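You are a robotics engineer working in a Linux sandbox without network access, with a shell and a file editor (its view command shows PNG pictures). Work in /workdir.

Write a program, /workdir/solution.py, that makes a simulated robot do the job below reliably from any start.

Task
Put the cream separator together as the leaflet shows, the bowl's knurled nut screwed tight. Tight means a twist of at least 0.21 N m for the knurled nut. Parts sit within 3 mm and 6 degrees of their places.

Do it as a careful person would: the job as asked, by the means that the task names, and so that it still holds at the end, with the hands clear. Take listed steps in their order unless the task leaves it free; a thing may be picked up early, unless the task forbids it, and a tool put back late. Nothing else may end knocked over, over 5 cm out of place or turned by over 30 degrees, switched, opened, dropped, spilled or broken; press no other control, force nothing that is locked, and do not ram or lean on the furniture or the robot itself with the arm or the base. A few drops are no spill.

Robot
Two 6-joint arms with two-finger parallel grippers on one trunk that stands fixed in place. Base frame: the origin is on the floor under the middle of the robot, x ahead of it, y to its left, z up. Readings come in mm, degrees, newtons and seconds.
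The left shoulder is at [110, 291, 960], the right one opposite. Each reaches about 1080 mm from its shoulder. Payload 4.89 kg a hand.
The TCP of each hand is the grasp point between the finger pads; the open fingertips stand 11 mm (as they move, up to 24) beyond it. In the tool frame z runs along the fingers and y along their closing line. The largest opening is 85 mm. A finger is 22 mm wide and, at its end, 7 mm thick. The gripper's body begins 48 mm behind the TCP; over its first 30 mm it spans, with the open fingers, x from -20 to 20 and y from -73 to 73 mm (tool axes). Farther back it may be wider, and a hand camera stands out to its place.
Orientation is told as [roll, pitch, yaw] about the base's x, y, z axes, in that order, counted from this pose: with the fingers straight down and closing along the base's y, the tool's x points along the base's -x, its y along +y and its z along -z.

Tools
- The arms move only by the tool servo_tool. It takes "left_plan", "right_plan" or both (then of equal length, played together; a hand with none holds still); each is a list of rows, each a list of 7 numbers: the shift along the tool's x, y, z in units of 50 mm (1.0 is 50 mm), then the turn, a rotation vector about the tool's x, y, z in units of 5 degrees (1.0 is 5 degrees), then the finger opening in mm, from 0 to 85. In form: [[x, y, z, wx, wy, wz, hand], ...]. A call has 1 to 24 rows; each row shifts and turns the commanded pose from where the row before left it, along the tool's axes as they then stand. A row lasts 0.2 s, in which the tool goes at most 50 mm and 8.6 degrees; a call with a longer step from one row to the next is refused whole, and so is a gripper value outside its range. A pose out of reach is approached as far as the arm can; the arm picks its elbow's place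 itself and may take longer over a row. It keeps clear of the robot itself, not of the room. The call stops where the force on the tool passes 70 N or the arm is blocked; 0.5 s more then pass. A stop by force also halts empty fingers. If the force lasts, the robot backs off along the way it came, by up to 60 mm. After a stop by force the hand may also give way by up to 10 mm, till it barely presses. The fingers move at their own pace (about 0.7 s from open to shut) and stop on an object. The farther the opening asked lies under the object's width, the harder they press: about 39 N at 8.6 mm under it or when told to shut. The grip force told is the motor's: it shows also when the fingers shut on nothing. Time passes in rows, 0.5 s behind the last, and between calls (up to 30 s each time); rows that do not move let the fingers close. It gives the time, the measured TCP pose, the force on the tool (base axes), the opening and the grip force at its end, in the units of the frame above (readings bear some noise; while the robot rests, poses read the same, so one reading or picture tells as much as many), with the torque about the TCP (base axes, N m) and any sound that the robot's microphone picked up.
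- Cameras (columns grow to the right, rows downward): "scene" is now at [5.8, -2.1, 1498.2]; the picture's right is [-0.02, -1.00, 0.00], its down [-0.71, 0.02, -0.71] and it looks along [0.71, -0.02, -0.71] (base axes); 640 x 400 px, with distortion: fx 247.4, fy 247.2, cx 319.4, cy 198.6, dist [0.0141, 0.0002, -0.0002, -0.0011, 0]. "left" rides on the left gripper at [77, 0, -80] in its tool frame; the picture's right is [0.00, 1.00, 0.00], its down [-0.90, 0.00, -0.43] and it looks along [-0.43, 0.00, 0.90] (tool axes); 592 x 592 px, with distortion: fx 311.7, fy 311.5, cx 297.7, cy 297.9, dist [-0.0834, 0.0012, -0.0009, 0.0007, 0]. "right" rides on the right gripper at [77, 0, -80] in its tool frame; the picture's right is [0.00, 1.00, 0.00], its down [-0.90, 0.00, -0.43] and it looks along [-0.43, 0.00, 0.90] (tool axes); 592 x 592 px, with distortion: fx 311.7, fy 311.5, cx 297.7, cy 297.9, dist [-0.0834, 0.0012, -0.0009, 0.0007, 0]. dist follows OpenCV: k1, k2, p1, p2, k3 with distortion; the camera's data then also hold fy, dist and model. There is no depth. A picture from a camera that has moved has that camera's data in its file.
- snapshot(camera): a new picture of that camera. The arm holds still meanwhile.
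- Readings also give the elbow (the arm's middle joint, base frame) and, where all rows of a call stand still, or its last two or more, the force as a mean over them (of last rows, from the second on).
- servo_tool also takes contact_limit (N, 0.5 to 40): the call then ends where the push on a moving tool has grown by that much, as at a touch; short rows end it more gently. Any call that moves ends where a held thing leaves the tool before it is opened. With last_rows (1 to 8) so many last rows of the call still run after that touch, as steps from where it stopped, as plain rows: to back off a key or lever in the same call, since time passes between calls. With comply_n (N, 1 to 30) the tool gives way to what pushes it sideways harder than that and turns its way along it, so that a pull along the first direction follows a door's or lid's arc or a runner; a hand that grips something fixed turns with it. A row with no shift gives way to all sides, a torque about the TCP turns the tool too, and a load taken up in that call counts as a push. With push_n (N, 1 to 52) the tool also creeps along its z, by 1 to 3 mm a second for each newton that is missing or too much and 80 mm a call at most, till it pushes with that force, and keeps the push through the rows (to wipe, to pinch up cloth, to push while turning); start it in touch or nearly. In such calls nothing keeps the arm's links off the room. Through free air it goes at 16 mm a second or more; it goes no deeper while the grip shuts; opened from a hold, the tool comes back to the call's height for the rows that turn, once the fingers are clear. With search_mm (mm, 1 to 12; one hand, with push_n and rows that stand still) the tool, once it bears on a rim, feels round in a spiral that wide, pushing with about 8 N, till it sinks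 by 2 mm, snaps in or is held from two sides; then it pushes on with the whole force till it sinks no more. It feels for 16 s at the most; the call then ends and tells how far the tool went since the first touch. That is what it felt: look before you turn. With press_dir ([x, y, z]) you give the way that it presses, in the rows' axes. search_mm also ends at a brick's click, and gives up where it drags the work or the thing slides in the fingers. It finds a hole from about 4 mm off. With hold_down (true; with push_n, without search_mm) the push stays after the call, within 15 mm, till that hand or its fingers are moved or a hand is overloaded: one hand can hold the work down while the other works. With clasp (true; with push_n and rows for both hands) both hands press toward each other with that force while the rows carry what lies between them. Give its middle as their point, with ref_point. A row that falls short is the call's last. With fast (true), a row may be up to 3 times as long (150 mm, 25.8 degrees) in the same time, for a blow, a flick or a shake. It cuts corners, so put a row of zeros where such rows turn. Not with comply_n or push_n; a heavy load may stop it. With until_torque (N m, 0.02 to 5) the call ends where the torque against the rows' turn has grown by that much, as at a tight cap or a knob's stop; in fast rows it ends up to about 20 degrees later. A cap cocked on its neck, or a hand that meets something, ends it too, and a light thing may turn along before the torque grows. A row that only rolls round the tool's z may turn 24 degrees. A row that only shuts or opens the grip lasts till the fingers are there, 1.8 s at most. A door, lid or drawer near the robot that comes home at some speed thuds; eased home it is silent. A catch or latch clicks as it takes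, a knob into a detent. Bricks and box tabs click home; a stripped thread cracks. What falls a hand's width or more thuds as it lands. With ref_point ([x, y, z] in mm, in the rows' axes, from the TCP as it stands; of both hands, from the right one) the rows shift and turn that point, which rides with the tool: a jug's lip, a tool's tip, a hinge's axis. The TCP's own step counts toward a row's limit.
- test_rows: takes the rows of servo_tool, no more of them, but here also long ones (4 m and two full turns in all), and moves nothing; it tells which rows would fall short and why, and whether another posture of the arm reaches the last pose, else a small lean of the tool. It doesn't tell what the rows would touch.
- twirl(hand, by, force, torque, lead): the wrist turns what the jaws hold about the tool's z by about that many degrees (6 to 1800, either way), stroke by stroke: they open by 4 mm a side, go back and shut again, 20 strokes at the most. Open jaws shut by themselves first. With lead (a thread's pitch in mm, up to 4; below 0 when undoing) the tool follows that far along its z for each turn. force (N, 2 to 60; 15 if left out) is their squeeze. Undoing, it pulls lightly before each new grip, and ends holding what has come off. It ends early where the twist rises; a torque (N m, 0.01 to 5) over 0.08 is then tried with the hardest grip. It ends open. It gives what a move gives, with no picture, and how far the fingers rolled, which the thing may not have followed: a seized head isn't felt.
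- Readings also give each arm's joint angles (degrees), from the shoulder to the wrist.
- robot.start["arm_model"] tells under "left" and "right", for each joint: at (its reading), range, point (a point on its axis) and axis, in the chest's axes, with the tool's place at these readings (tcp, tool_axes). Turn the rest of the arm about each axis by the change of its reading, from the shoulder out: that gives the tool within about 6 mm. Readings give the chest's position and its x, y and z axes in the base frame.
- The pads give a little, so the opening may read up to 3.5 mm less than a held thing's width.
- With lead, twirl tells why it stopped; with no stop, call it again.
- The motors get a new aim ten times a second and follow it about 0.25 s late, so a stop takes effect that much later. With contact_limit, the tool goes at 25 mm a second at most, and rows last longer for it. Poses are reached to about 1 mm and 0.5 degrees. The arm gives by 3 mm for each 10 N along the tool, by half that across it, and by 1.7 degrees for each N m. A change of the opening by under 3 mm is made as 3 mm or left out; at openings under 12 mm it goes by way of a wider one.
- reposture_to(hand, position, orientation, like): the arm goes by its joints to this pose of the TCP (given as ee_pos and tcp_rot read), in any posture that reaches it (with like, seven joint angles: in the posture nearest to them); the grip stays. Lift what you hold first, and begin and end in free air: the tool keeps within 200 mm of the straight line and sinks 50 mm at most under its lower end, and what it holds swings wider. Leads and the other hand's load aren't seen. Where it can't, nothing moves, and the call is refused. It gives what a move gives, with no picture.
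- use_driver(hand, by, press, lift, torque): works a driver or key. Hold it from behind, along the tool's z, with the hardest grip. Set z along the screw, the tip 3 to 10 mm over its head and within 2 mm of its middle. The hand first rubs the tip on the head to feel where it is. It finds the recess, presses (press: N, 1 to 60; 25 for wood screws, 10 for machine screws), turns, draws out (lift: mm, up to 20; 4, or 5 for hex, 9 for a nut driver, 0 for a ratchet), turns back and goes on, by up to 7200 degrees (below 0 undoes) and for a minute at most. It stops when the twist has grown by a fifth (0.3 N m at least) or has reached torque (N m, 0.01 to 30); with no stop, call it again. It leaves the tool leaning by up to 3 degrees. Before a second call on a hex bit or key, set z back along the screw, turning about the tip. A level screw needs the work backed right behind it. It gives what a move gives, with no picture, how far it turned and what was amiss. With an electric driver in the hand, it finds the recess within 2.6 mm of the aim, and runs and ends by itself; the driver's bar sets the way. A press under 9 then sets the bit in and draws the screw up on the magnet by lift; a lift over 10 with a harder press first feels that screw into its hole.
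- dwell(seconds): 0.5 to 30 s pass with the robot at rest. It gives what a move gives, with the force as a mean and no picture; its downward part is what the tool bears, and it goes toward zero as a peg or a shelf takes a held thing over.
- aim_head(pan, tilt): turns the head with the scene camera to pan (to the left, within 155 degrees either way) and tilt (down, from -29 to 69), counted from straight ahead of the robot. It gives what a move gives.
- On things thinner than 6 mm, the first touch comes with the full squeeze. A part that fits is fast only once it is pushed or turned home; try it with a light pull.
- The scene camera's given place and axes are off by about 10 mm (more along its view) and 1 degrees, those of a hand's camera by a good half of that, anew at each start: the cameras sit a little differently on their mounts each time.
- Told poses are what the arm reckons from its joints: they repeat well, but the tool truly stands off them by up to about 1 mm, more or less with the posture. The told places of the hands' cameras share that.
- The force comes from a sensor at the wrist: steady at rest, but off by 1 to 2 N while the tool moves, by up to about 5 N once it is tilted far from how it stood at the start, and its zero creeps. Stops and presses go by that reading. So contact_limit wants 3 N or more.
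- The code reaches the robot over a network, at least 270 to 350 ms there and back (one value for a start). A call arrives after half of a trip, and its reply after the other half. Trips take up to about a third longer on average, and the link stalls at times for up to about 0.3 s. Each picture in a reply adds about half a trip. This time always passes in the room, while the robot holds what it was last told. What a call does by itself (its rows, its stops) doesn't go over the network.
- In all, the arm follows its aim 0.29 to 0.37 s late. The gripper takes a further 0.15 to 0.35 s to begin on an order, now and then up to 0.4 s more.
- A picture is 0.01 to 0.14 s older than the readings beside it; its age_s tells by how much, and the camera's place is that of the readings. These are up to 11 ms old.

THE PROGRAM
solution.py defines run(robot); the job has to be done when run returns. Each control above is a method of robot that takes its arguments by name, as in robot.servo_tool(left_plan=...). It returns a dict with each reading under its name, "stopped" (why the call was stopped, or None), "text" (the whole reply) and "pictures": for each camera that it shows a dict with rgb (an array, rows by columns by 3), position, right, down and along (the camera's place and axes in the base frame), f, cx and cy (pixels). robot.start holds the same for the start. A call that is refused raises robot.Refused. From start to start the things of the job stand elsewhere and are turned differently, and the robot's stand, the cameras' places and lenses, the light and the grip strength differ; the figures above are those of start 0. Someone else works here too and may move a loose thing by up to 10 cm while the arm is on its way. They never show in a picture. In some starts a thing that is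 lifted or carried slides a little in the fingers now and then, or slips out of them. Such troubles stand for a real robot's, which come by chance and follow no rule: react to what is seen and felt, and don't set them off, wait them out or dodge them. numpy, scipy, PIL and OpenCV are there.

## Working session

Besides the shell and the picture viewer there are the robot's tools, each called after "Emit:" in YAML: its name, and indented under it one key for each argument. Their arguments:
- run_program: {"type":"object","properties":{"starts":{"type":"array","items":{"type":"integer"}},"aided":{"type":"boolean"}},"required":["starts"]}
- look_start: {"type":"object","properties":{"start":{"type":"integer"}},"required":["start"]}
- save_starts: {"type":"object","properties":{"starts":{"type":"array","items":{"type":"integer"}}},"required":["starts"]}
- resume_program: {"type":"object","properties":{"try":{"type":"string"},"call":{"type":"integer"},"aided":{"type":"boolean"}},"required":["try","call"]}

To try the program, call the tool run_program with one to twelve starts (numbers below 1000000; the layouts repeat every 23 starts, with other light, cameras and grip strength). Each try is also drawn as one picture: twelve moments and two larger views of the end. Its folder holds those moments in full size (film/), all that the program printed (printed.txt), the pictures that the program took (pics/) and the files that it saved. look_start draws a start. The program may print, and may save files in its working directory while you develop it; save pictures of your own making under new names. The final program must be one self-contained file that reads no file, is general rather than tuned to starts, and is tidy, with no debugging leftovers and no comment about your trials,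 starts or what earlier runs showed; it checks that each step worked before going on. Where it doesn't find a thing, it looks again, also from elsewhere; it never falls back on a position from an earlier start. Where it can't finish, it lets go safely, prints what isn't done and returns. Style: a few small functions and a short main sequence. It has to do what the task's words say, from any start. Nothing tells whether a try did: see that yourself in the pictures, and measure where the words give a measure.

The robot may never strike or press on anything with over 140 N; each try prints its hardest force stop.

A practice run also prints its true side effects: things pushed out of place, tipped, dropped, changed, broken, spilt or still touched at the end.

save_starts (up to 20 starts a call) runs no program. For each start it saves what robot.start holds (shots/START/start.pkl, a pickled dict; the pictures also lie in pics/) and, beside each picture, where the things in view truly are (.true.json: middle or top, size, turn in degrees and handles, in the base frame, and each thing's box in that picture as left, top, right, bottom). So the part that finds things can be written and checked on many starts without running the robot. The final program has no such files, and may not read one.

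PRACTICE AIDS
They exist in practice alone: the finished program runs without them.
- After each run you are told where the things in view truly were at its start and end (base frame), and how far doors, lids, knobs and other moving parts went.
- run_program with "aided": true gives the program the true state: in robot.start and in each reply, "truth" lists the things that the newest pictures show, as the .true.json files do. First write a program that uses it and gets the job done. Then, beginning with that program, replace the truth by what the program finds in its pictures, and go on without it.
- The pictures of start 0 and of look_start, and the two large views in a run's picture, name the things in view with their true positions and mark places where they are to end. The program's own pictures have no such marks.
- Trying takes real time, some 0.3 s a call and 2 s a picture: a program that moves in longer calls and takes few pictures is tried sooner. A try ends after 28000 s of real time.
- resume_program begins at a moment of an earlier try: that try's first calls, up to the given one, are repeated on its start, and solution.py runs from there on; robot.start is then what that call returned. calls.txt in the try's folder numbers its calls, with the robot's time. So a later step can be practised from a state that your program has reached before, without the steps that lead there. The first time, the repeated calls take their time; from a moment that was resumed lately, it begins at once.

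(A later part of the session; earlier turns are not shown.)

```bash
cd /workdir && cat src/40_bench.py
```

```text
# ---------------------------------------------------------------- what stands where

@dataclass(eq=False)
class Thing:
    shape: Shape
    pose: Pose

    def __iter__(self):
        return iter((self.shape, self.pose))

    @property
    def middle(self):
        return self.pose.apply(self.shape.height / 2 * UP)

    @property
    def tilt(self):
        return angle_between(self.pose.R[:, 2], UP)

    @property
    def fallen(self):
        """Whether the part lies otherwise than it does at rest on the table."""
        if self.shape is PEG:
            return abs(self.tilt - 87) > 6 or self.pose.p[2] > TABLE + 9
        return self.tilt > 6

    @property
    def skin(self):
        """Points all over the part."""
        points = [circle(r, z, 16) for r, z in self.shape.section] + [np.linspace(0 * UP, self.shape.height * UP, 9)]
        if self.shape is PEG:
            points = [points[-1], PEG.HEAD + np.array(list(product((-19, 19), (-7, 7), (-10, 10))))]
        return self.pose.apply(np.vstack(points + [PIPES.get(self.shape, np.zeros((1, 3)))]))


def best_turn(views, thing, marks, radii=None, screens=(), period=360):
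    """The turn at which a row of marks shows the part's colour, and edges at these radii; and how well it does."""
    shape, pose = thing
    angles = np.arange(0, period, 0.5)
    local = np.array([marks @ turn(angle * UP).T for angle in angles])
    points = pose.apply(local)
    along = unit(points[:, -1:] - points[:, :1])
    votes, counts = np.zeros((2, len(angles)))
    for view in views:
        seen = visible(view, shape, pose, local.reshape(-1, 3), screens).reshape(len(angles), -1)
        right = view.at(view.mask(shape.colour), view.project(points))
        if radii is not None:
            side = radii[:, None] * unit(np.cross(along, view.eye.p - points))
            pixels, normals = view.normals(np.array([points + side, points - side]), along)
            right = (0.4 + 0.6 * right) * alignment(view.at(view.field, pixels), normals).mean(0)
        votes, counts = votes + (seen * right).sum(1), counts + seen.sum(1)
    share = votes / np.maximum(counts, len(marks) * 0.7)
    near = np.arange(-24, 25)
    peak = max(range(len(angles)), key=lambda i: share[(i + near[22:-22]) % len(angles)].sum())
    weights = np.maximum(share[(peak + near) % len(angles)] - 0.5 * share[peak], 0)
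    return angles[peak] + 0.5 * near @ weights / max(weights.sum(), 1e-6), share[peak]


def largest(mask, least):
    """The largest patch of a mask, without what is narrower than least cells."""
    labels = ndimage.label(ndimage.binary_opening(mask, np.ones((least, least))))[0]
    return ((labels == np.bincount(labels[labels > 0], minlength=1).argmax()) & (labels > 0)).astype(np.uint8)


def distance_map(mask):
    """For cells of 5 mm, the distance from the mask; below 0 within it."""
    outside, inside = (cv2.distanceTransform(m, cv2.DIST_L2, 5).clip(0, 400) for m in (1 - mask, mask))
    return 5 * (outside - inside)


def left_end(views):
    """How far the table reaches to the left, where it meets the wall."""
    ys = np.arange(300, 900, 2.0)
    cells = np.stack(np.meshgrid(np.arange(650, 1150, 10.0), ys, [TABLE]), -1)[:, :, 0]
    green = np.any([view.shows(cells) & view.at(view.mask(GREEN), view.project(cells)) for view in views], 0)
    return ys[green.mean(1) > 0.3].max(initial=500)


class Bench:
    """The table, the housing with what is built on it, and the loose parts."""

    def __init__(self, views, centre):
        self.housing = Thing(HOUSING, upright(*centre, TABLE))
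        feet = np.vstack([np.array([[98, 0, 6], [101, 0, 6]]) @ turn(a * UP).T for a in (60, 180, 300)])
        self.facing = (best_turn(views, self.housing, feet, period=120)[0] + 60) % 120 - 60
        self.stack, self.loose, self.stands = [self.housing], [], []
        self.last_seen, self.tried, self.searches = {}, [], 0
        self.cells = np.stack(np.meshgrid(np.arange(400, 1400, 5.0), np.arange(-900, 900, 5.0), [TABLE]), -1)[:, :, 0]
        top = largest(self.seen_as(views, GREEN), 5)
        self.inland = -distance_map(cv2.fillConvexPoly(top, cv2.convexHull(cv2.findNonZero(top)), 1))
        self.to_leaflet = self.to_board = self.left_end = None

    def map_fixtures(self, views):
        """Maps the board, its stands and the leaflet, and finds the table's end at the wall."""
        self.left_end = left_end(views)
        wood = cv2.morphologyEx(self.seen_as(views, WOOD, 10).astype(np.uint8), cv2.MORPH_CLOSE, np.ones((9, 9)))
        self.to_board = distance_map(largest(wood & (self.inland > 0), 25))
        tall = self.seen_as(views, GREY) & ~self.seen_as(views, GREEN)
        self.to_leaflet = distance_map(largest(tall & (self.to_board > 10) & (self.inland > 15), 9))
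        self.stands = [Thing(STAND, thing.pose.at_height(TABLE)) for thing in self.loose if thing.shape.rest > TABLE]

    @property
    def things(self):
        return self.stack + self.loose

    def missing(self, shape):
        return COUNTS[shape] - sum(thing.shape is shape for thing in self.things)

    def forget(self, thing):
        self.loose.remove(thing)
        self.last_seen[thing.shape] = thing.middle

    def seated(self, shape):
        return next(thing for thing in self.stack if thing.shape is shape)

    def goals(self, seat):
        """The poses in which a part may end on its seat."""
        return [upright(*self.seated(seat.guide).pose.p[:2], seat.height, self.facing + yaw) for yaw in seat.yaws]

    def ahead_of(self, seat):
        """The bench as it will be when the turn of this part of the tower comes."""
        later = copy(self)
        for earlier in TOWER[:TOWER.index(seat)]:
            if all(thing.shape is not earlier.shape for thing in self.stack):
                later.stack = later.stack + [Thing(earlier.shape, later.goals(earlier)[0])]
                later.loose = [thing for thing in later.loose if thing.shape is not earlier.shape]
        return later

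    def seen_as(self, views, colour, height=0):
        """Which cells some view shows in this colour, known parts left aside."""
        cells = self.cells + height * UP
        return np.any([view.shows(cells) & view.at(view.mask(colour) & ~view.covered(self.things), view.project(cells))
                       for view in views], 0)

    def lookup(self, grid, points):
        index = np.round((points[..., :2] - self.cells[0, 0, :2]) / 5).astype(int)
        return grid[index[..., 1].clip(0, grid.shape[0] - 1), index[..., 0].clip(0, grid.shape[1] - 1)]

    def on_stand(self, places):
        return np.any([apart(places, stand.pose.p) < 6 for stand in self.stands], 0)

    def room_for(self, shape, places, level=TABLE):
        """At which places a part can rest at this level, and is not in another's place."""
        free = self.lookup(self.inland, places) > 5
        if self.stands and shape is not PEG:
            free &= self.on_stand(places) if level > TABLE else self.lookup(self.to_board, places) > 0
        for thing in [self.housing] + self.loose:
            if thing.shape is not PEG:
                least = 0.8 * sum(45 if s is TANK else s.radius for s in (thing.shape, shape))
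                free &= apart(places, thing.pose.p) > least
        return free

    def screens(self, view, point, but=None):
        """The parts that may stand between the camera and a point."""
        def near(thing):
            line, offset = (view.eye.p - point)[:2], (thing.pose.p - point)[:2]
            share = np.clip(offset @ line / max(line @ line, 1), 0, 1)
            return np.linalg.norm(offset - share * line) < thing.shape.radius + 60
        return [thing for thing in self.things if thing is not but and thing.shape.height > 40 and near(thing)]

    def refit(self, view, thing, windows=(4, 2.5, 1.5, 1.5), but=None):
        """A sighting of a thing that rests about where it is thought to."""
        screens = self.screens(view, thing.middle, but or thing)
        if thing.shape is PEG:
            return fit_lying_peg(view, thing.pose, screens, windows)
        seen = fit([view], *thing, (4, 4, 0.3), screens=screens, windows=windows)
        seen.pose = Pose(seen.pose.at_height(thing.pose.p[2]).p, thing.pose.R)
        return seen

    def judge(self, views, thing, unseen=0.0):
        """How well the views agree that a thing is there; its pose is taken from the best of them."""
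        seen = [self.refit(view, thing, (3, 1.5)) for view in views if view.shows(thing.middle + 10 * UP)]
        seen = sorted((s for s in seen if s.share > 0.4), key=lambda s: -s.worth)[:2]
        if not seen:
            return unseen
        thing.pose = seen[0].pose
        return np.mean([s.worth for s in seen]) * (0.8 + 0.1 * len(seen))

    def suspects(self, views, shape, level):
        """What looks like a part at rest at this level, in any of the views."""
        found = []
        for view in views:
            for seen in search(view, shape, view.on_plane(view.centre, TABLE)[0], 400, level, self.missing(shape) + 2,
                               lambda places: self.room_for(shape, places, level)):
                thing = Thing(shape, seen.pose if shape is PEG else upright(*seen.pose.p[:2], level))
                if seen.worth > 0.35 and all(np.linalg.norm(thing.middle - other.middle) > 4 for other in found):
                    found.append(thing)
        return found

    def take_stock(self, views, shapes=COUNTS, least=0.45):
        """Adds the parts that the views show at rest and that are not known yet."""
        for shape in filter(self.missing, shapes):
            levels = {shape.rest, TABLE} if self.stands else {shape.rest}
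            found = [(self.judge(views, thing), level, thing)
                     for level in levels for thing in self.suspects(views, shape, level)]
            for worth, level, thing in sorted(found, key=lambda entry: -entry[0]):
                log('  stock', shape.name, thing.middle, round(worth, 2)) if worth > 0.3 else None #DBG
                if self.missing(shape) and worth > least and self.room_for(shape, thing.middle[None], level)[0]:
                    self.align(views, thing)
                    self.loose.append(thing)

    def align(self, views, thing):
        """Turns a spout's x along its pipe; false if the views do not show that."""
        if thing.shape not in PIPES:
            return True
        others = [other for other in self.things if other is not thing and other.shape.radius > 40]
        yaw, share = best_turn(views, thing, PIPES[thing.shape], PIPE_RADII, others)
        log('  pipe', thing.shape.name, round(heading(thing.pose.R[:, 0]), 1), 'by', round(wrap(yaw), 1), round(share, 2)) #DBG
        if share > 0.3:
            thing.pose = thing.pose @ upright(0, 0, 0, yaw)
        return share > 0.3

    def odd_patches(self, view, shape):
        """The mask of what has a part's colour and lies over the table, and is no known thing."""
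        alike = [thing for thing in self.things if shape.colour in (thing.shape.colour, BLACK) or thing is self.housing]
        known = view.covered(alike)
        pixels = np.r_[np.argwhere(view.mask(shape.colour) & ~known), [(0, 0)]]
        ground = view.on_plane(pixels[:, ::-1], TABLE)
        odd = (self.lookup(self.inland, ground) > 0) & (self.lookup(self.to_leaflet, ground) > 10) & view.shows(ground)
        mask = np.zeros(known.shape, np.uint8)
        mask[tuple(pixels[odd].T)] = 1
        if shape is not SEAL:
            mask = cv2.morphologyEx(mask, cv2.MORPH_OPEN, np.ones((5, 5)))
        for patch in cv2.findContours(cv2.dilate(mask, np.ones((7, 7))), cv2.RETR_EXTERNAL, cv2.CHAIN_APPROX_SIMPLE)[0]:
            if len(patch) > 8:
                cv2.fillConvexPoly(mask, cv2.convexHull(patch), 1)
        return mask > 0, known

    def strays(self, views, shape, near):
        """Places where several views show something that may be this part, the likeliest first."""
        cells = self.cells[::2, ::2, None] + np.arange(6, 330, 12)[:, None] * UP
        room = np.any([apart(cells, thing.middle) < thing.shape.radius for thing in self.stack], 0)
        room = (room | (cells[..., 2] < TABLE + 2 * shape.radius + 50)) & (self.lookup(self.inland, cells) > 0)
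        ayes, noes = np.zeros((2, room.sum()))
        for view in views:
            shown, pixels = view.shows(cells[room]), view.project(cells[room])
            odd, known = (view.at(mask, pixels) for mask in self.odd_patches(view, shape))
            ayes, noes = ayes + (shown & odd), noes + (shown & ~odd & ~known)
        solid = np.zeros(room.shape, bool)
        solid[room] = (ayes >= 2) & (noes <= ayes / 3)
        labels, count = ndimage.label(solid)
        lumps = [cells[labels == label] for label in range(1, count + 1)]
        lumps = [lump for lump in lumps if len(lump) > min(shape.radius ** 2 * shape.height / 3000, 20) + 1]
        log('  strays', [(l.mean(0).round().tolist(), len(l)) for l in lumps][:9]) #DBG
        lumps.sort(key=lambda lump: (apart(lump.mean(0), near) + 150) / min(len(lump), 2 * shape.radius) ** 0.5)
        return [lump.mean(0) for lump in lumps]

    def clearance(self, points, but=None):
        """The least distance of points from the other parts, the stands, the leaflet and the wall."""
        gaps = [np.maximum(self.lookup(self.to_leaflet, points) + 0.2 * (points[:, 2] - TABLE), points[:, 2] - 1080),
                self.left_end + 25 - points[:, 1]]
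        if but is None or but.skin[:, 2].min() < BOARD - 3:
            gaps.append(np.maximum(self.lookup(self.to_board, points), points[:, 2] - BOARD))
        for thing in self.things + self.stands:
            local = thing.pose.inverse().apply(points)
            if thing is not but:
                gaps.append(thing.shape.distance(local))
            if thing.shape in PIPES:
                offsets = local[:, None] - PIPES[thing.shape]
                gaps.append(np.maximum(np.linalg.norm(offsets[..., :2], axis=2), offsets[..., 2]).min(1) - 10)
        return np.min(gaps)

    def headroom(self, points):
        """How far points have to rise to pass over everything; loose parts may have been moved a little."""
        tops = np.full(len(points), TABLE + 45)
        for thing in self.things:
            skin, middle = thing.skin, thing.middle
            near = apart(points, middle) < apart(skin, middle).max() + (20 if thing in self.stack else 100)
            tops[near] = np.maximum(tops[near], skin[:, 2].max())
        return max((tops + 20 - points[:, 2]).max(), 0)


# ---------------------------------------------------------------- the first look round

def sight_housing(view, centre, span):
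    """The housing in a view whose camera may sit some way off its told place."""
    seen = [s for rise in range(-21, 22, 3) for s in search(view, HOUSING, centre, span, TABLE + rise, most=1)]
    seen = [fit([view], HOUSING, s.pose, (5, 5, 5), (0.3, 0.3, 0)) for s in sorted(seen, key=lambda s: -s.worth)[:4]]
    return max((s for s in seen if s.worth > 0.55), key=lambda s: s.worth, default=None)


def park(arm, height=1100.0):
    """Takes an arm out of the other's way."""
    aside = arm.reachable(Pose(np.array([500, 480 * arm.sign, max(height, arm.pose.p[2])]), tool_axes(0)))
    if apart(arm.pose.p, aside.p) > 25 or arm.pose.p[2] < height - 10:
        arm.roam(arm.pose.at_height(aside.p[2]), aside)


def view_from(arm, pose):
    arm.opening = 85.0
    arm.roam(pose)
    return arm.look()


def overview(arm, shift=0.0, height=1090.0):
    """Views of this arm's half of the table, the last one toward its middle."""
    return [view_from(arm, Pose(np.array([x + shift, y * arm.sign + shift, height]), tool_axes(0, lean)))
            for x, y, lean in ((630, 440, 0), (850, 400, 20), (760, 100, 5))]


def view_housing(arm, views):
    """Looks at the housing from several sides, which shows where it is and how the camera sits."""
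    for retry in (0, -60, 60):
        seen = sight_housing((overview(arm, retry) if retry else views)[-1], (780, 0), 280)
        if seen is None:
            continue
        bearing = arm.bearing(seen.pose.p) + retry / 3
        above = arm.reachable(Pose(seen.pose.at_height(990).p, tool_axes(bearing)))
        close = [view_from(arm, Pose(above.p - drop * UP, tool_axes(bearing + yaw)))
                 for drop, yaw in ((0, 0), (70, -100), (70, 0), (70, 100))]
        sightings = [(view, HOUSING, s.pose, HOUSING) for view in close if (s := sight_housing(view, seen.pose.p, 30))]
        arm.roam(above)
        if len(sightings) >= 3:
            return close, calibrate(arm, sightings)
    raise Trouble("the housing is not to be seen")


def survey(arms):
    """Finds the housing and the loose parts, and calibrates both hand cameras on them."""
    wide, close, centres = [], [], []
    park(arms[1])
    arms[0].left_limit = left_end([view_from(arms[0], Pose(np.array([630, 320, 1090.0]), tool_axes(0)))]) - 50
    for arm in arms:
        wide += overview(arm)
        views, centre = view_housing(arm, wide)
        close += views
        park(arm)
    bench = Bench(wide + close, centre)
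    bench.take_stock(wide + close[::4])
    for arm in arms:
        sightings = [(view, thing, fit([view], *thing, (5, 5, 1), screens=bench.screens(view, thing.pose.p, thing)))
                     for thing in bench.things for view in wide + close if view.arm is arm and thing.shape is not PEG]
        centres.append(calibrate(arm, [(view, key.shape, s.pose, key) for view, key, s in sightings if s.worth > 0.6]))
    bench.housing.pose = upright(*np.mean(centres, 0), TABLE)
    log('centres', centres) #DBG
    for thing in bench.loose:
        bench.judge(wide + close, thing)
    bench.take_stock(wide + close[::4])
    bench.map_fixtures(wide + close)
    arms[0].left_limit = bench.left_end - 30
    log('left end', bench.left_end) #DBG
    return bench
```

```bash
cd /workdir && cat src/50_hands.py
```

```text
# ---------------------------------------------------------------- planning a move

@dataclass
class Grip:
    """The width between the pads, where they bear on a part and how far the fingertips reach past that place."""
    width: float
    height: float
    depth: float
    floor: float
    play: float
    offset: float = 0.0
    roll: float = 0.0

    def tool(self, yaw, lean, side=0):
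        """The tool's pose in the part's frame, with the fingertips no lower than the floor."""
        axes = tool_axes(yaw, lean, -self.roll * side)
        tips = self.height * UP + side * self.offset * towards(yaw + 90) + self.depth * axes[:, 2]
        tool = Pose(tips - fingertip(self.width) * axes[:, 2], axes)
        return tool.shifted(max(self.floor - self.lowest(tool), 0) * UP)

    def lowest(self, tool):
        """The height of the lowest corner of the fingertips."""
        return tool.apply(fingertip(self.width) * UP)[2] - np.abs(tool.R[2, :2]) @ [11, self.width / 2 + 7]


GRIPS = {BASE: Grip(17.6, 62, 14, 35, 20), SEAL: Grip(6, 2, 4.5, -8, 9, 31.8, 15), DISC: Grip(56, 1, 4, -8, 12),
         TOP_DISC: Grip(25, 26, 7, 18, 16), HOOD: Grip(34, 49, 8, 40, 18), NUT: Grip(31.6, 8, 6, 1.5, 14),
         SKIM: Grip(4.5, 55, 5, 45, 10, 60.3), CREAM: Grip(4.8, 42, 7, 28, 12, 60.3),
         CHAMBER: Grip(59.2, 32, 12, 14, 16), FLOAT: Grip(12.8, 25, 7, 17.5, 10),
         TANK: Grip(7.5, 88, 14, 62, 20, 84.6, 13)}
FLAT_GRIPS = {DISC: replace(GRIPS[DISC], floor=-0.7), SEAL: replace(GRIPS[SEAL], floor=-1)}
GIRTH_GRIPS = {shape: Grip(2 * shape.radius, height, 8, -np.inf, 15)
               for shape, height in {BASE: 5, DISC: 1, TOP_DISC: 1, HOOD: 11, NUT: 6, FLOAT: 6}.items()}
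BOWL_GRIP, PIPE_GRIP = Grip(68, 12, 9, -5, 17), Grip(18.5, 0, 8, -8, 30)
CAMERA_BOX = np.array([(x, y, z) for x, z in ((58, -66), (71, -72), (85, -79), (98, -85), (105, -115))
                       for y in (-24, 0, 24)])
FLANGE, NUT_DOWN = 850.0, 906.5
PITCH, TWIST = 1.5, 0.35


def hull(opening):
    """Points on the outside of the gripper, its camera and the wrist, in the tool's frame."""
    half, tip = opening / 2, fingertip(opening)
    corners = np.array([(11, half, tip), (11, half + 7, tip), (11, half + 9, tip - 20), (13, half + 14, tip - 38),
                        (18, half / 2 + 48, -45), (20, half / 4 + 63, -72), (35, 38, -100), (42, 42, -230)])
    side = np.vstack([np.linspace(a, b, 3 + int(abs(a[2] - b[2]) / 15)) for a, b in zip(corners, corners[1:])])
    body = [side * [a, b, 1] for a, b in product((-1, 0, 1), (-1, 1))] + [side[-12:] * [a, 0, 1] for a in (-1, 1)]
    return np.vstack(body + [CAMERA_BOX, list(product((-20, 0, 20), (-25, 0, 25), (-48,)))])


def peg_grasps(peg):
    """The lying peg is taken by its head or, to be laid elsewhere, by its shaft."""
    grips = [(along, Grip(11.5, 0, 4.5, 0, 9, roll=12)) for along in (25, 50, 75)]
    if not peg.fallen:
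        grips.append((110, Grip(14.2 if abs(peg.pose.R[2, 0]) > 0.5 else 37.4, 2, 8, 0, 10)))
    for (along, grip), flip, lean, side in product(grips, (0, 180), range(-60, 46, 5), (-1, 0, 1)):
        place = peg.pose.apply(along * UP)
        if grip.roll or not side:
            tool = replace(grip, floor=TABLE + 1 - place[2]).tool(heading(peg.pose.R[:, 2]) + flip, lean, side)
            yield abs(lean) / 3 + 8 * abs(side), grip, tool.shifted(place)


def fallen_grasps(thing):
    """A fallen part is taken from any side, where it is usually held or round its widest place."""
    usual, ground = GRIPS[thing.shape], max(thing.skin[:, 2].min(), TABLE)
    ways = [(usual, lean) for lean in (range(-45, 46, 15) if usual.offset else range(-90, 91, 10))]
    if thing.shape in GIRTH_GRIPS:
        ways += [(GIRTH_GRIPS[thing.shape], lean) for lean in range(50, 311, 10)]
    for (grip, lean), side, yaw in product(ways, (-1, 1) if usual.offset else (0,), range(0, 360, 15)):
        tool = thing.pose @ grip.tool(yaw, lean, side)
        sunk = max(ground + 0.5 - grip.lowest(tool), 0)
        if sunk < min(grip.depth - 2, 5):
            cost = angle_between(tool.R[:, 2], -UP) / 3 + 40 * abs(tool.R[2, 1]) + 2 * sunk
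            yield cost, grip, tool.shifted(sunk * UP)


def standing_grasps(thing, bench):
    """A standing part is taken from above; the seal on its bar only where it hangs free."""
    raised = thing.pose.p[2] > BOARD + 6
    grip = GRIPS[thing.shape] if raised else FLAT_GRIPS.get(thing.shape, GRIPS[thing.shape])
    on_bar = thing.shape is SEAL and raised and bench.on_stand(thing.pose.p)
    yaws = (-10, 0, 10, 170, 180, 190) if on_bar else range(0, 360, 10)
    leans = (0,) if thing.shape in FLAT_GRIPS and not raised else (0, 6, 12, 18, 24, 30, 38, 45)
    for lean, side, yaw in product(leans, (-1, 1) if grip.offset else (0,), yaws):
        yield lean, grip, thing.pose @ grip.tool(yaw, lean, side)


def grasps(thing, bench):
    """Ways to take a thing, as (cost, grip, tool pose)."""
    if thing.shape is PEG:
        return peg_grasps(thing)
    return fallen_grasps(thing) if thing.fallen else standing_grasps(thing, bench)


@dataclass
class Plan:
    """How an arm is to take a thing and bring it to a goal; held is the thing's pose in the tool's frame."""
    arm: Arm
    thing: Thing
    grip: Grip
    held: Pose
    goal: Pose
    cost: float

    def tool(self, pose):
        return pose @ self.held.inverse()

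    @property
    def carried(self):
        return Thing(self.thing.shape, self.arm.pose @ self.held)

    @property
    def gripped(self):
        return -3.5 < self.arm.width - self.grip.width < 3


def strain(arm, tool, rise):
    """How awkward a pose is for an arm; infinite where it cannot take it and rise from it."""
    if tool.R[2, 2] > -0.3 or tool.apply(CAMERA_BOX)[:, 2].min() < TABLE + 10:
        return np.inf
    spare = arm.spare(tool.shifted(rise * UP))
    spare = min(spare, arm.spare(tool)) if spare > 3 else spare
    twist = abs(wrap(heading(tool.R[:, 1]) - 90 - arm.bearing(tool.p)))
    return max(20 - spare, 0) + twist / 15 if spare > 3 else np.inf


def crowding(arm, bench, tool, opening, but):
    """How near the hand and the arm come to other things; infinite where they would touch."""
    points = hull(opening)
    gap = min(bench.clearance(tool.apply(points), but), bench.clearance(arm.links(tool)) - 55,
              tool.apply(points[points[:, 2] < -30])[:, 2].min() - TABLE)
    return 2 * max(12 - gap, 0) if gap > 1.5 else np.inf


def staleness(arm, bench, tool):
    """A way that was tried in vain counts against those like it."""
    return 15 * sum(other is arm and np.linalg.norm(turn_vector(axes.T @ tool.R)) < 25 for other, axes in bench.tried)


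def plan_move(arms, bench, thing, goals, rise):
    """The easiest way to take a thing and to bring it down from rise mm above one of goals(grip, held)."""
    def ending(goal):
        askew = 0 if thing.shape is PEG else 2 * angle_between(goal.R[:, 2], UP)
        return askew + strain(arm, goal @ held.inverse(), rise)

    lift = 45 if thing.middle[2] < TABLE + 70 else rise
    ways = [(cost + strain(arm, tool, lift), arm, grip, tool) for cost, grip, tool in grasps(thing, bench)
            for arm in arms]
    best = Plan(None, thing, None, None, None, np.inf)
    for cost, arm, grip, tool in sorted(ways, key=lambda way: way[0]):
        if cost >= best.cost:
            break
        held, opening = tool.inverse() @ thing.pose, grip.width + grip.play
        goal = min(goals(grip, held), key=ending, default=None)
        if goal is None or (cost := cost + ending(goal) + staleness(arm, bench, tool)) >= best.cost:
            continue
        cost += crowding(arm, bench, tool, opening, thing)
        if cost < best.cost and apart(goal.p, bench.housing.pose.p) > 50:
            cost += crowding(arm, bench, goal @ held.inverse(), opening, thing)
        if cost < best.cost:
            best = Plan(arm, thing, grip, held, goal, cost)
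    return best if best.arm else None


def plan_seating(arms, bench, thing, seat):
    """A plan that brings a thing to its seat; the peg has to be held by its head, with its tip in the camera's view."""
    def goals(grip, held):
        fits = thing.shape is not PEG or (not grip.roll and 0.48 < -held.R[0, 2] < 0.83 and held.R[2, 2] < 0)
        return bench.goals(seat) if fits else []
    return None if thing.fallen else plan_move(arms, bench, thing, goals, seat.entry + 12 - seat.height)


def resting_places(bench, thing):
    """Poses for a thing on free parts of the table, the roomiest and handiest first."""
    poses = []
    for x, y, yaw in product(range(640, 900, 40), range(-520, 560, 40), range(0, 360, 30)):
        if thing.shape is PEG:
            pose = lying_peg(np.array([x, y]), yaw, abs(thing.pose.R[2, 0]) > 0.5)
        elif yaw == 0 or thing.shape in PIPES:
            pose = upright(x, y, TABLE, yaw)
        else:
            continue
        skin = Thing(thing.shape, pose).skin
        room = min(bench.clearance(skin), bench.lookup(bench.inland, skin).min(),
                   apart(pose.p, bench.housing.pose.p) - 170)
        if room > 15:
            poses.append((apart(pose.p, thing.pose.p) / 10 - min(room, 70 if thing.fallen else 45), pose))
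    return [pose for _, pose in sorted(poses, key=lambda pair: pair[0])]


def ways_down(thing, place, held):
    """The poses in which a thing so held may be put down at a place: upright, or else askew, to fall upright."""
    if thing.shape is PEG:
        return [place]
    fingers, poses = held.R[2], []
    leans = (70, 60, 50, 40, 25) if thing.fallen else (90,)
    for tilt in sorted({max(angle_between(fingers, -UP) - lean, 0) for lean in leans}):
        tipped = Thing(thing.shape, Pose(0 * UP, turn(tilt * unit(np.cross(fingers, -UP)))))
        lowered = tipped.pose.shifted((8 * (tilt > 0) - tipped.skin[:, 2].min()) * UP - tipped.middle * [1, 1, 0])
        poses += [place @ upright(0, 0, 0, yaw) @ lowered for yaw in range(0, 1 if thing.shape in PIPES else 360, 20)]
    return poses


def plan_shift(arms, bench, thing, seat):
    """A plan that lays a thing where it can be taken for its seat later on."""
    if not plan_move(arms, bench, thing, lambda grip, held: [thing.pose], 45):
        return None
    others, plans = copy(bench), []
    others.loose, others.tried = [other for other in bench.loose if other is not thing], []
    later = others.ahead_of(seat) if seat in TOWER else others
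    for place in resting_places(others, thing)[:120]:
        if any(apart(place.p, plan.goal.p) < 80 for plan in plans):
            continue
        onward = plan_seating(arms, later, Thing(thing.shape, place), seat)
        if onward and onward.cost < 45:
            plans += filter(None, [plan_move(arms, bench, thing, lambda grip, held: ways_down(thing, place, held), 45)])
        if len(plans) == 4 or any(not Thing(thing.shape, plan.goal).fallen for plan in plans):
            break
    return min(plans, key=lambda plan: plan.cost, default=None)
```

```bash
cd /workdir && cat src/60_work.py src/90_main.py
```

```text
# ---------------------------------------------------------------- moving a part

def clear_over(arm, bench, pose):
    """The pose, raised until the arm, the hand and what it holds are over everything."""
    load = hull(arm.opening)
    if arm.hold:
        load = np.vstack([load, Thing(arm.hold.thing.shape, arm.hold.held).skin])
    for _ in range(4):
        pose = arm.reachable(pose)
        links = (arm.links(pose)[:, None] + circle(45, -40, 6)).reshape(-1, 3)
        rise = bench.headroom(np.vstack([pose.apply(load), links]))
        if rise < 2:
            break
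        pose = pose.shifted(rise * UP)
    return arm.reachable(pose)


def travel(arm, bench, goal):
    """Goes up, across and down to the goal, as high as is needed to pass over everything."""
    way = [clear_over(arm, bench, pose) for pose in [arm.pose] + arm.line(arm.pose, goal, 40)]
    heights = ndimage.maximum_filter1d([pose.p[2] for pose in way], 3)
    heights = np.minimum(np.maximum.accumulate(heights), np.maximum.accumulate(heights[::-1])[::-1])
    way = [arm.reachable(pose.at_height(z)) for pose, z in zip(way, heights)]
    lifted = arm.reachable(arm.pose.shifted(min(heights[0] - arm.pose.p[2], 40) * UP))
    if not arm.follow(arm.line(arm.pose, lifted, 45) + way[:1] + way + way[-1:] + arm.line(way[-1], goal, 45)):
        raise Trouble("the hand lost its load or did not get through")


def spot(arm, bench, thing):
    """Takes a close look at a thing; true if it stands as it was thought to."""
    view, before, level = arm.look(), copy(thing), thing.pose.p[2]
    seen = bench.refit(view, thing)
    if seen.worth < 0.6:
        for other in search(view, thing.shape, thing.middle, 15, level, 1):
            pose = other.pose if thing.shape is PEG else Pose(other.pose.at_height(level).p, thing.pose.R)
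            seen = max(seen, bench.refit(view, Thing(thing.shape, pose), but=thing), key=lambda s: s.worth)
    log('spot', thing.shape.name, seen.pose.p, seen.pose.p - thing.pose.p, round(seen.match, 2), round(seen.colour, 2), round(seen.share, 2)) #DBG
    if seen.worth < 0.4:
        bench.forget(thing)
        return False
    thing.pose = seen.pose
    bench.align([view], thing)
    return np.linalg.norm(thing.skin - before.skin, axis=1).max() < 8


def check_hold(plan):
    """Makes sure that the part is still in the hand and notes how it sits there; returns the picture."""
    arm, (shape, pose) = plan.arm, plan.carried
    if not plan.gripped:
        raise Trouble(f"the {shape.name} is not in the hand")
    if plan.thing.fallen:
        return None
    view, pads = arm.look(), arm.pose @ upright(0, 0, fingertip(plan.grip.width) - plan.grip.depth)
    freedom = ((4, 1, 6), (8, 12, 6)) if plan.grip.offset else ((4, 0.3, 6), (0.5, 12, 0.5))
    seen = hunt(view, shape, pose, *freedom, frame=pads)
    log('hold', shape.name, seen.pose.p - pose.p, turn_vector(seen.pose.R @ pose.R.T), round(seen.match, 2), round(seen.colour, 2), round(seen.share, 2)) #DBG
    if seen.match < 0.3:
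        raise Trouble(f"the {shape.name} is not seen in the hand")
    plan.held = arm.pose.inverse() @ (Pose(seen.pose.p, pose.R) if shape is SEAL else seen.pose)
    return view


def pick(arms, bench, plan):
    """Takes the planned thing; false if it turns out to stand elsewhere."""
    arm, thing, grip = plan.arm, plan.thing, plan.grip
    log('plan', thing.shape.name, arm.side, round(thing.tilt), *arm.yaw_and_lean(plan.tool(thing.pose)), '->', *arm.yaw_and_lean(plan.tool(plan.goal)), plan.goal.p, round(Thing(thing.shape, plan.goal).tilt), 'cost', round(plan.cost), grip.width) #DBG
    park(arms[arm is arms[0]])
    tool = plan.tool(thing.pose)
    rise = max(thing.skin[:, 2].max() - tool.apply(hull(grip.width))[:, 2].min(), 0) + 8
    arm.opening = 85.0
    travel(arm, bench, arm.reachable(tool.shifted((rise + 20) * UP)))
    if not thing.fallen and not spot(arm, bench, thing):
        return False
    tool = plan.tool(thing.pose)
    bench.forget(thing)
    bench.tried.append((arm, tool.R))
    arm.grip(grip.width + grip.play)
    ahead = tool @ upright(0, 0, -35) if thing.fallen else tool.shifted(rise * UP)
    if not arm.move(ahead, tool, step=5.0, contact_limit=5):
        raise Trouble(f"the fingers met something on the way to the {thing.shape.name}")
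    arm.settle(tool)
    arm.grip(grip.width - 12)
    held = arm.pose.inverse() @ thing.pose
    plan.held = held.shifted([0, plan.held.p[1] - held.p[1], 0])
    arm.hold = plan
    if not arm.move(arm.pose.shifted(30 * UP), step=6.0):
        raise Trouble(f"the {thing.shape.name} did not come up")
    check_hold(plan)
    return True


def release(plan, top):
    """Lets go and rises until the fingertips are over this height."""
    arm = plan.arm
    arm.grip(plan.grip.width + plan.grip.play)
    arm.hold = None
    rise = max(top - arm.pose.apply(hull(arm.opening))[:, 2].min(), 0)
    arm.move(arm.pose.shifted((rise + 3) * UP), step=10.0)
    arm.opening = 85.0
    arm.roam(arm.pose.shifted(30 * UP))
    arm.grip(85)


def lay_down(bench, plan):
    """Sets the held thing down at the plan's goal; if that is askew, it has to be looked for again."""
    arm, thing = plan.arm, Thing(plan.thing.shape, plan.goal)
    travel(arm, bench, arm.reachable(plan.tool(plan.goal).shifted(30 * UP)))
    with suppress(Trouble):
        check_hold(plan)
    arm.move(*(plan.tool(plan.goal).shifted(rise * UP) for rise in (22, -4)), step=2.0, contact_limit=3)
    release(plan, thing.skin[:, 2].max())
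    bench.loose.append(thing)
    if plan.thing.fallen:
        bench.forget(thing)


def aim(bench, plan, seat):
    """Looks at the held part and at what guides it; returns the tool's pose with the part on its seat."""
    view, guide = check_hold(plan), bench.seated(seat.guide)
    seen = fit([view], *guide, (1, 1, 0), screens=[plan.carried] + [t for t in bench.stack if t is not guide])
    log('  guide', guide.shape.name, seen.pose.p - guide.pose.p, round(seen.match, 2), round(seen.share, 2)) #DBG
    centre = seen.pose.p if seen.worth > 0.55 else guide.pose.p
    if seat.guide is not HOUSING and seat.shape is not PEG:
        centre = (centre + bench.housing.pose.p) / 2
    return plan.tool(Pose(np.r_[centre[:2], seat.height], plan.goal.R))


def insert(bench, plan, seat):
    """Lowers the held part until it is home, or as far as the fingers may go."""
    arm, above = plan.arm, seat.entry - seat.height
    travel(arm, bench, plan.tool(plan.goal).shifted((above + 10) * UP))
    for attempt in range(4):
        home = aim(bench, plan, seat)
        floor = max(FLANGE, seat.height) if seat.shape in (SEAL, DISC) else TABLE
        short = max(floor - home.apply(hull(plan.grip.width))[:, 2].min(), -4)
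        arm.settle(home.shifted((above + 4) * UP))
        if short >= above - 30 or arm.move(home.shifted((max(short, 0) + 8) * UP), step=4.0, contact_limit=5):
            arm.move(home.shifted(short * UP), step=1.5, contact_limit=4)
        if arm.pose.p[2] - home.p[2] > max(short, 0) + 2 and attempt and plan.gripped:
            arm.send([[0] * 6] * 3, push_n=6, search_mm=3, press_dir=(-arm.pose.R[2]).tolist())
            arm.move(arm.pose.at_height(home.p[2] + short), step=1.5, contact_limit=4)
        log('put', seat.shape.name, plan.carried.pose.p, 'over seat', round(arm.pose.p[2] - home.p[2], 1), 'short', round(short, 1), arm.force) #DBG
        if not plan.gripped or arm.pose.p[2] - home.p[2] < max(short, 0) + 2:
            return
        arm.move(arm.pose.at_height(home.p[2] + above + 8), step=6.0)
    raise Trouble(f"the {seat.shape.name} does not go in")


def sits(bench, thing, seat):
    """Whether a thing is where its seat is; a spout may still be turned."""
    goal = bench.goals(seat)[0]
    turned = abs(wrap(2 * (heading(thing.pose.R[:, 0]) - heading(goal.R[:, 0])))) / 2 if thing.shape is PEG else 0
    return apart(thing.pose.p, goal.p) < 2.5 and -6 < thing.pose.p[2] - goal.p[2] < 3 and max(thing.tilt, turned) < 4.5


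def over_seat(arm, bench, seat, yaw):
    """A pose from which the hand's camera sees a seat."""
    place = bench.goals(seat)[0].p + (seat.shape.height + 50) * UP
    return clear_over(arm, bench, Pose(place, tool_axes(arm.bearing(place) + yaw)))


def check_seated(arm, bench, seat, goal):
    """Looks at how the part sits, from more sides if in doubt, and enters it as seated."""
    shape, views = seat.shape, []
    screens = [thing for thing in bench.stack if thing.shape in (BASE, CHAMBER, TANK)]
    for yaw in (0, 80, -80):
        views.append(view_from(arm, over_seat(arm, bench, seat, yaw)) if yaw else arm.look())
        seen = max((fit(views, shape, goal.shifted(rise * UP), (1, 1, 3), (2, 2, 3), screens) for rise in (0, 3, 6, -3)),
                   key=lambda sighting: sighting.worth)
        log('sits', shape.name, seen.pose.p - goal.p, turn_vector(seen.pose.R @ goal.R.T), round(seen.match, 2), round(seen.colour, 2), round(seen.share, 2)) #DBG
        if seen.worth > 0.3 and sits(bench, Thing(shape, seen.pose), seat):
            bench.stack.append(Thing(shape, Pose(seen.pose.at_height(seat.height).p, goal.R)))
            return True
    bench.last_seen[shape] = goal.p
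    if seen.worth > 0.5:
        bench.loose.append(Thing(shape, seen.pose))
    raise Trouble(f"the {shape.name} does not sit right")


def true_pipe(arms, bench, seat):
    """True if a seated spout's pipe is seen to point its way; if not, it is turned there."""
    def on_pipe(yaw):
        return upright(*goal.p, yaw) @ PIPE_GRIP.tool(180, 0).shifted(PIPES[seat.shape][5])

    spout, goal = bench.seated(seat.shape), bench.goals(seat)[0]
    due = heading(goal.R[:, 0])
    arm, other = arms if due > 0 else arms[::-1]
    park(other)
    arm.opening = 85.0
    travel(arm, bench, arm.reachable(on_pipe(due).shifted(70 * UP)))
    if not bench.align([arm.look()], spout):
        raise Trouble(f"the pipe of the {seat.shape.name} is not seen")
    yaw = due + wrap(heading(spout.pose.R[:, 0]) - due)
    if abs(yaw - due) < 2.5:
        return True
    arm.grip(PIPE_GRIP.width + PIPE_GRIP.play)
    if not arm.move(on_pipe(yaw).shifted(60 * UP), on_pipe(yaw), step=5.0, contact_limit=5):
        raise Trouble(f"the fingers met something on the way to the pipe of the {seat.shape.name}")
    arm.grip(PIPE_GRIP.width - 4)
    arm.move(*map(on_pipe, np.linspace(yaw, due, 6)), step=3.0, contact_limit=8)
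    arm.grip(PIPE_GRIP.width + PIPE_GRIP.play)
    arm.move(arm.pose.shifted(70 * UP), step=10.0)
    return False


def true_pipes(arms, bench):
    built = [thing.shape for thing in bench.stack]
    return all([true_pipe(arms, bench, seat) for seat in TOWER if seat.shape in PIPES and seat.shape in built])


# ---------------------------------------------------------------- the nut

def hold_bowl(arm, bench):
    """Takes the bowl from the side, so that it cannot spin with the nut."""
    foot, table = bench.seated(BASE).pose.p, copy(bench)
    table.stack = []
    ways = [(abs(lean - 58) + abs(yaw) / 3, BOWL_GRIP.tool(arm.bearing(foot) + yaw, lean).shifted(foot))
            for lean, yaw in product((52, 58, 64), range(-60, 61, 10))]
    tool = min(ways, key=lambda way: way[0] + strain(arm, way[1], 0) + crowding(arm, table, way[1], 85, None))[1]
    log('tighten', arm.side, *arm.yaw_and_lean(tool)) #DBG
    arm.opening = 85.0
    travel(arm, bench, tool @ upright(0, 0, -65))
    if not arm.move(tool, step=5.0, contact_limit=5):
        raise Trouble("the hand cannot get at the bowl")
    arm.settle(tool)
    arm.grip(BOWL_GRIP.width - 12)
    if abs(arm.width - BOWL_GRIP.width) > 4:
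        raise Trouble("the bowl is not in the hand")


def screw_nut(arm, bench):
    """Turns the nut until the wrist feels it tight and the camera sees it down on the hood."""
    def on_nut():
        return Pose(nut.pose.p + (3 + fingertip(GRIPS[NUT].width)) * UP, tool_axes(arm.bearing(nut.pose.p)))

    nut, stiff = bench.seated(NUT), False
    for _ in range(8):
        arm.opening = 85.0
        travel(arm, bench, on_nut().shifted(35 * UP))
        view = arm.look()
        seen = max((fit([view], NUT, nut.pose.shifted(rise * UP), (1, 1, 3), (2, 2, 0)) for rise in range(-3, 5)),
                   key=lambda sighting: sighting.worth)
        log('nut', seen.pose.p, turn_vector(seen.pose.R @ nut.pose.R.T), round(seen.match, 2), round(seen.worth, 2), stiff) #DBG
        nut.pose = upright(*seen.pose.p) if seen.worth > 0.4 else nut.pose
        if stiff and nut.pose.p[2] < NUT_DOWN:
            return
        arm.grip(GRIPS[NUT].width + 16)
        arm.move(on_nut(), step=5.0, contact_limit=6)
        arm.settle(on_nut())
        height = arm.pose.p[2]
        if stiff:
            arm.read(arm.robot.twirl(hand=arm.side, by=-120, lead=-PITCH, force=40))
        arm.read(arm.robot.twirl(hand=arm.side, by=840, lead=PITCH, torque=TWIST))
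        stiff = "torque" in (arm.reply["stopped"] or "")
        nut.pose = nut.pose.shifted(min(arm.pose.p[2] - height, 0) * UP)
        arm.opening = GRIPS[NUT].width + 20
        arm.move(arm.pose.shifted(20 * UP), step=10.0)
    raise Trouble("the nut does not come tight")


def tighten(arms, bench):
    """One hand holds the bowl while the other screws the nut down."""
    turner, holder = sorted(arms, key=lambda arm: apart(arm.base, bench.housing.pose.p))
    park(turner)
    try:
        hold_bowl(holder, bench)
        screw_nut(turner, bench)
    finally:
        park(turner)
        holder.grip(85)
        holder.move(holder.pose @ upright(0, 0, -65), step=10.0)
        holder.move((holder.pose @ upright(0, 0, -40)).shifted(40 * UP))
    return True


# ---------------------------------------------------------------- finding what is missing

def views_round(arms, bench, shape, place):
    """Views of a place from three sides, from high enough to pass over the part that may lie there."""
    arm, other = arms if place[1] > bench.housing.pose.p[1] else arms[::-1]
    park(other)
    arm.opening, views = 85.0, []
    for yaw in (-100, 0, 100):
        axes = tool_axes(arm.bearing(place) + yaw + 25 * np.sin(bench.searches), 15)
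        pose = clear_over(arm, bench, Pose(np.r_[place[:2], TABLE + 25] - 80 * axes[:, 2], axes))
        travel(arm, bench, arm.reachable(pose.shifted((shape.radius + shape.height / 2) * UP)))
        views.append(arm.look())
    return views


def as_at_rest(thing):
    """A located part, set upright and on the table or the board if it is nearly so."""
    if thing.shape is SEAL and thing.tilt > 90:
        thing.pose = thing.pose @ Pose(SEAL.height * UP, turn([180, 0, 0]))
    if thing.shape is not PEG and not thing.fallen:
        x, y, z = thing.pose.p
        thing.pose = upright(x, y, next((level for level in (TABLE, BOARD) if abs(z - level) < 3.5), z))
    return thing


def look_round(arms, bench, shape, place):
    """Looks for a missing part near a place, however it may lie."""
    for _ in range(2):
        views = views_round(arms, bench, shape, place)
        bench.take_stock(views, [shape], 0.55)
        places = bench.strays(views, shape, place) if bench.missing(shape) else []
        if not places or apart(places[0], place) < 60:
            break
        place = places[0]
    for place in places[:2]:
        seen = locate(views, ALL_ROUND[shape], place, bench.things)
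        thing = as_at_rest(Thing(shape, seen.pose))
        log('located', shape.name, thing.middle, round(Thing(shape, seen.pose).tilt), seen.pose.p, round(seen.match, 2), round(seen.colour, 2), round(seen.share, 2)) #DBG
        known = any(other.shape is shape and apart(other.middle, thing.middle) < 10 for other in bench.things)
        if seen.match > 0.33 and seen.colour > 0.4 and not known:
            bench.align(views, thing)
            return bench.loose.append(thing)


def look_again(arms, bench, shape):
    """Looks the whole table over from new places, and then more closely at what may be the missing part."""
    views, height = [], max(1060, *(thing.skin[:, 2].max() + 60 for thing in bench.things))
    for arm in arms:
        park(arm, height)
    for arm in arms:
        views += overview(arm, 60 * np.sin(2.4 * bench.searches + 0.5), height)
        park(arm, height)
    bench.loose = [thing for thing in bench.loose if thing.fallen or bench.judge(views, thing, unseen=1) > 0.35]
    bench.take_stock(views)
    for place in bench.strays(views, shape, bench.last_seen.get(shape, bench.housing.middle))[:3]:
        if bench.missing(shape):
            look_round(arms, bench, shape, place)


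def find(arms, bench, shape):
    """The loose parts of this shape, the nearest to the housing first; none while one of them is missing."""
    if bench.missing(shape) and shape in bench.last_seen:
        look_round(arms, bench, shape, bench.last_seen[shape])
    if bench.missing(shape):
        look_again(arms, bench, shape)
        bench.searches += 1
    things = [thing for thing in bench.loose if thing.shape is shape and not bench.missing(shape)]
    return sorted(things, key=lambda thing: (not thing.fallen, apart(thing.pose.p, bench.housing.pose.p)))


# ---------------------------------------------------------------- the job

def put_back(bench, plan):
    """Lays a held thing where it stood or, if that is no place for it, on a free part of the table."""
    thing = plan.thing
    places = [thing.pose] if thing.pose.p[2] < TABLE + 30 and not thing.fallen else []
    for place in places + resting_places(bench, thing):
        for pose in ways_down(thing, place, plan.held):
            tool = plan.tool(pose)
            if strain(plan.arm, tool, 30) < np.inf and crowding(plan.arm, bench, tool, plan.arm.width, thing) < np.inf:
                plan.goal = pose
                return lay_down(bench, plan)
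    raise Trouble(f"there is no place for the {thing.shape.name}")


def recover(arms, bench):
    """Frees the hands after a mishap: what one still holds goes back on the table."""
    for arm in arms:
        if arm.hold and arm.width > arm.hold.grip.width - 3.5:
            put_back(bench, arm.hold)
        elif arm.hold:
            bench.last_seen[arm.hold.thing.shape], arm.hold = arm.hold.carried.middle, None
        if arm.pose.p[2] < 1090:
            arm.move(arm.reachable(arm.pose.shifted(60 * UP)), step=10.0)
        arm.grip(85)


def shift_aside(arms, bench, thing, seat):
    plan = plan_shift(arms, bench, thing, seat)
    if plan is None:
        bench.forget(thing)
        raise Trouble(f"there is no way to take the {thing.shape.name}")
    if pick(arms, bench, plan):
        lay_down(bench, plan)


def make_way(arms, bench, seat):
    """Shifts a part that the tower would put out of reach; true once it stands well."""
    for thing in find(arms, bench, seat.shape):
        return plan_seating(arms, bench.ahead_of(seat), thing, seat) or shift_aside(arms, bench, thing, seat)
    raise Trouble(f"the {seat.shape.name} is not to be found")


def install(arms, bench, seat):
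    """One step of the leaflet; true once the part is seen on its seat."""
    things, goal = find(arms, bench, seat.shape), bench.goals(seat)[0]
    for thing in things:
        if sits(bench, thing, seat):
            bench.forget(thing)
    if bench.missing(seat.shape):
        if apart(bench.last_seen.get(seat.shape, 0 * UP), goal.p) > 40:
            raise Trouble(f"the {seat.shape.name} is not to be found")
        park(arms[0])
        travel(arms[1], bench, over_seat(arms[1], bench, seat, 0))
        return check_seated(arms[1], bench, seat, goal)
    plan = plan_seating(arms, bench, things[0], seat)
    if plan is None:
        return shift_aside(arms, bench, things[0], seat)
    if not pick(arms, bench, plan):
        return False
    insert(bench, plan, seat)
    release(plan, max(seat.entry, seat.height + seat.shape.height))
    return check_seated(plan.arm, bench, seat, plan.goal)


def persist(step, arms, bench, *details):
    """Tries a step until it has worked, and frees the hands after each mishap."""
    bench.tried, shaken = [], False
    for _ in range(10):
        try:
            if shaken:
                recover(arms, bench)
            shaken = False
            if step(arms, bench, *details):
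                return
        except (Trouble, arms[0].robot.Refused) as trouble:
            print("Mishap:", trouble)
            log('MISHAP', trouble) #DBG
            shaken = True
    raise Trouble("trying again did not help")


def leaflet():
    """The steps of the job, each as its name, its function and what else that takes."""
    steps = [(f"fit the {seat.shape.name}", install, seat) for seat in BOWL] + [("tighten the nut", tighten)]
    steps += [(f"get the {seat.shape.name} within reach", make_way, seat) for seat in TOWER[1:]]
    for seat in TOWER:
        steps.append((f"fit the {seat.shape.name}", install, seat))
        if seat.shape in PIPES:
            steps.append((f"point the {seat.shape.name}", true_pipes))
    return steps


def run(robot):
    arms, steps = [Arm(robot, side) for side in ("left", "right")], leaflet()
    try:
        bench = survey(arms)
        while steps:
            _, step, *details = steps[0]
            persist(step, arms, bench, *details)
            steps.pop(0)
        print("The separator is put together.")
    except (Trouble, robot.Refused) as trouble:
        print(f"Stopped, as {trouble}. Not done:", ", ".join(name for name, *_ in steps))
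    for arm in arms:
        if arm.hold:
            arm.move(arm.pose.at_height(TABLE), step=3.0, contact_limit=4)
            release(arm.hold, arm.pose.p[2] + 30)
        park(arm)
```

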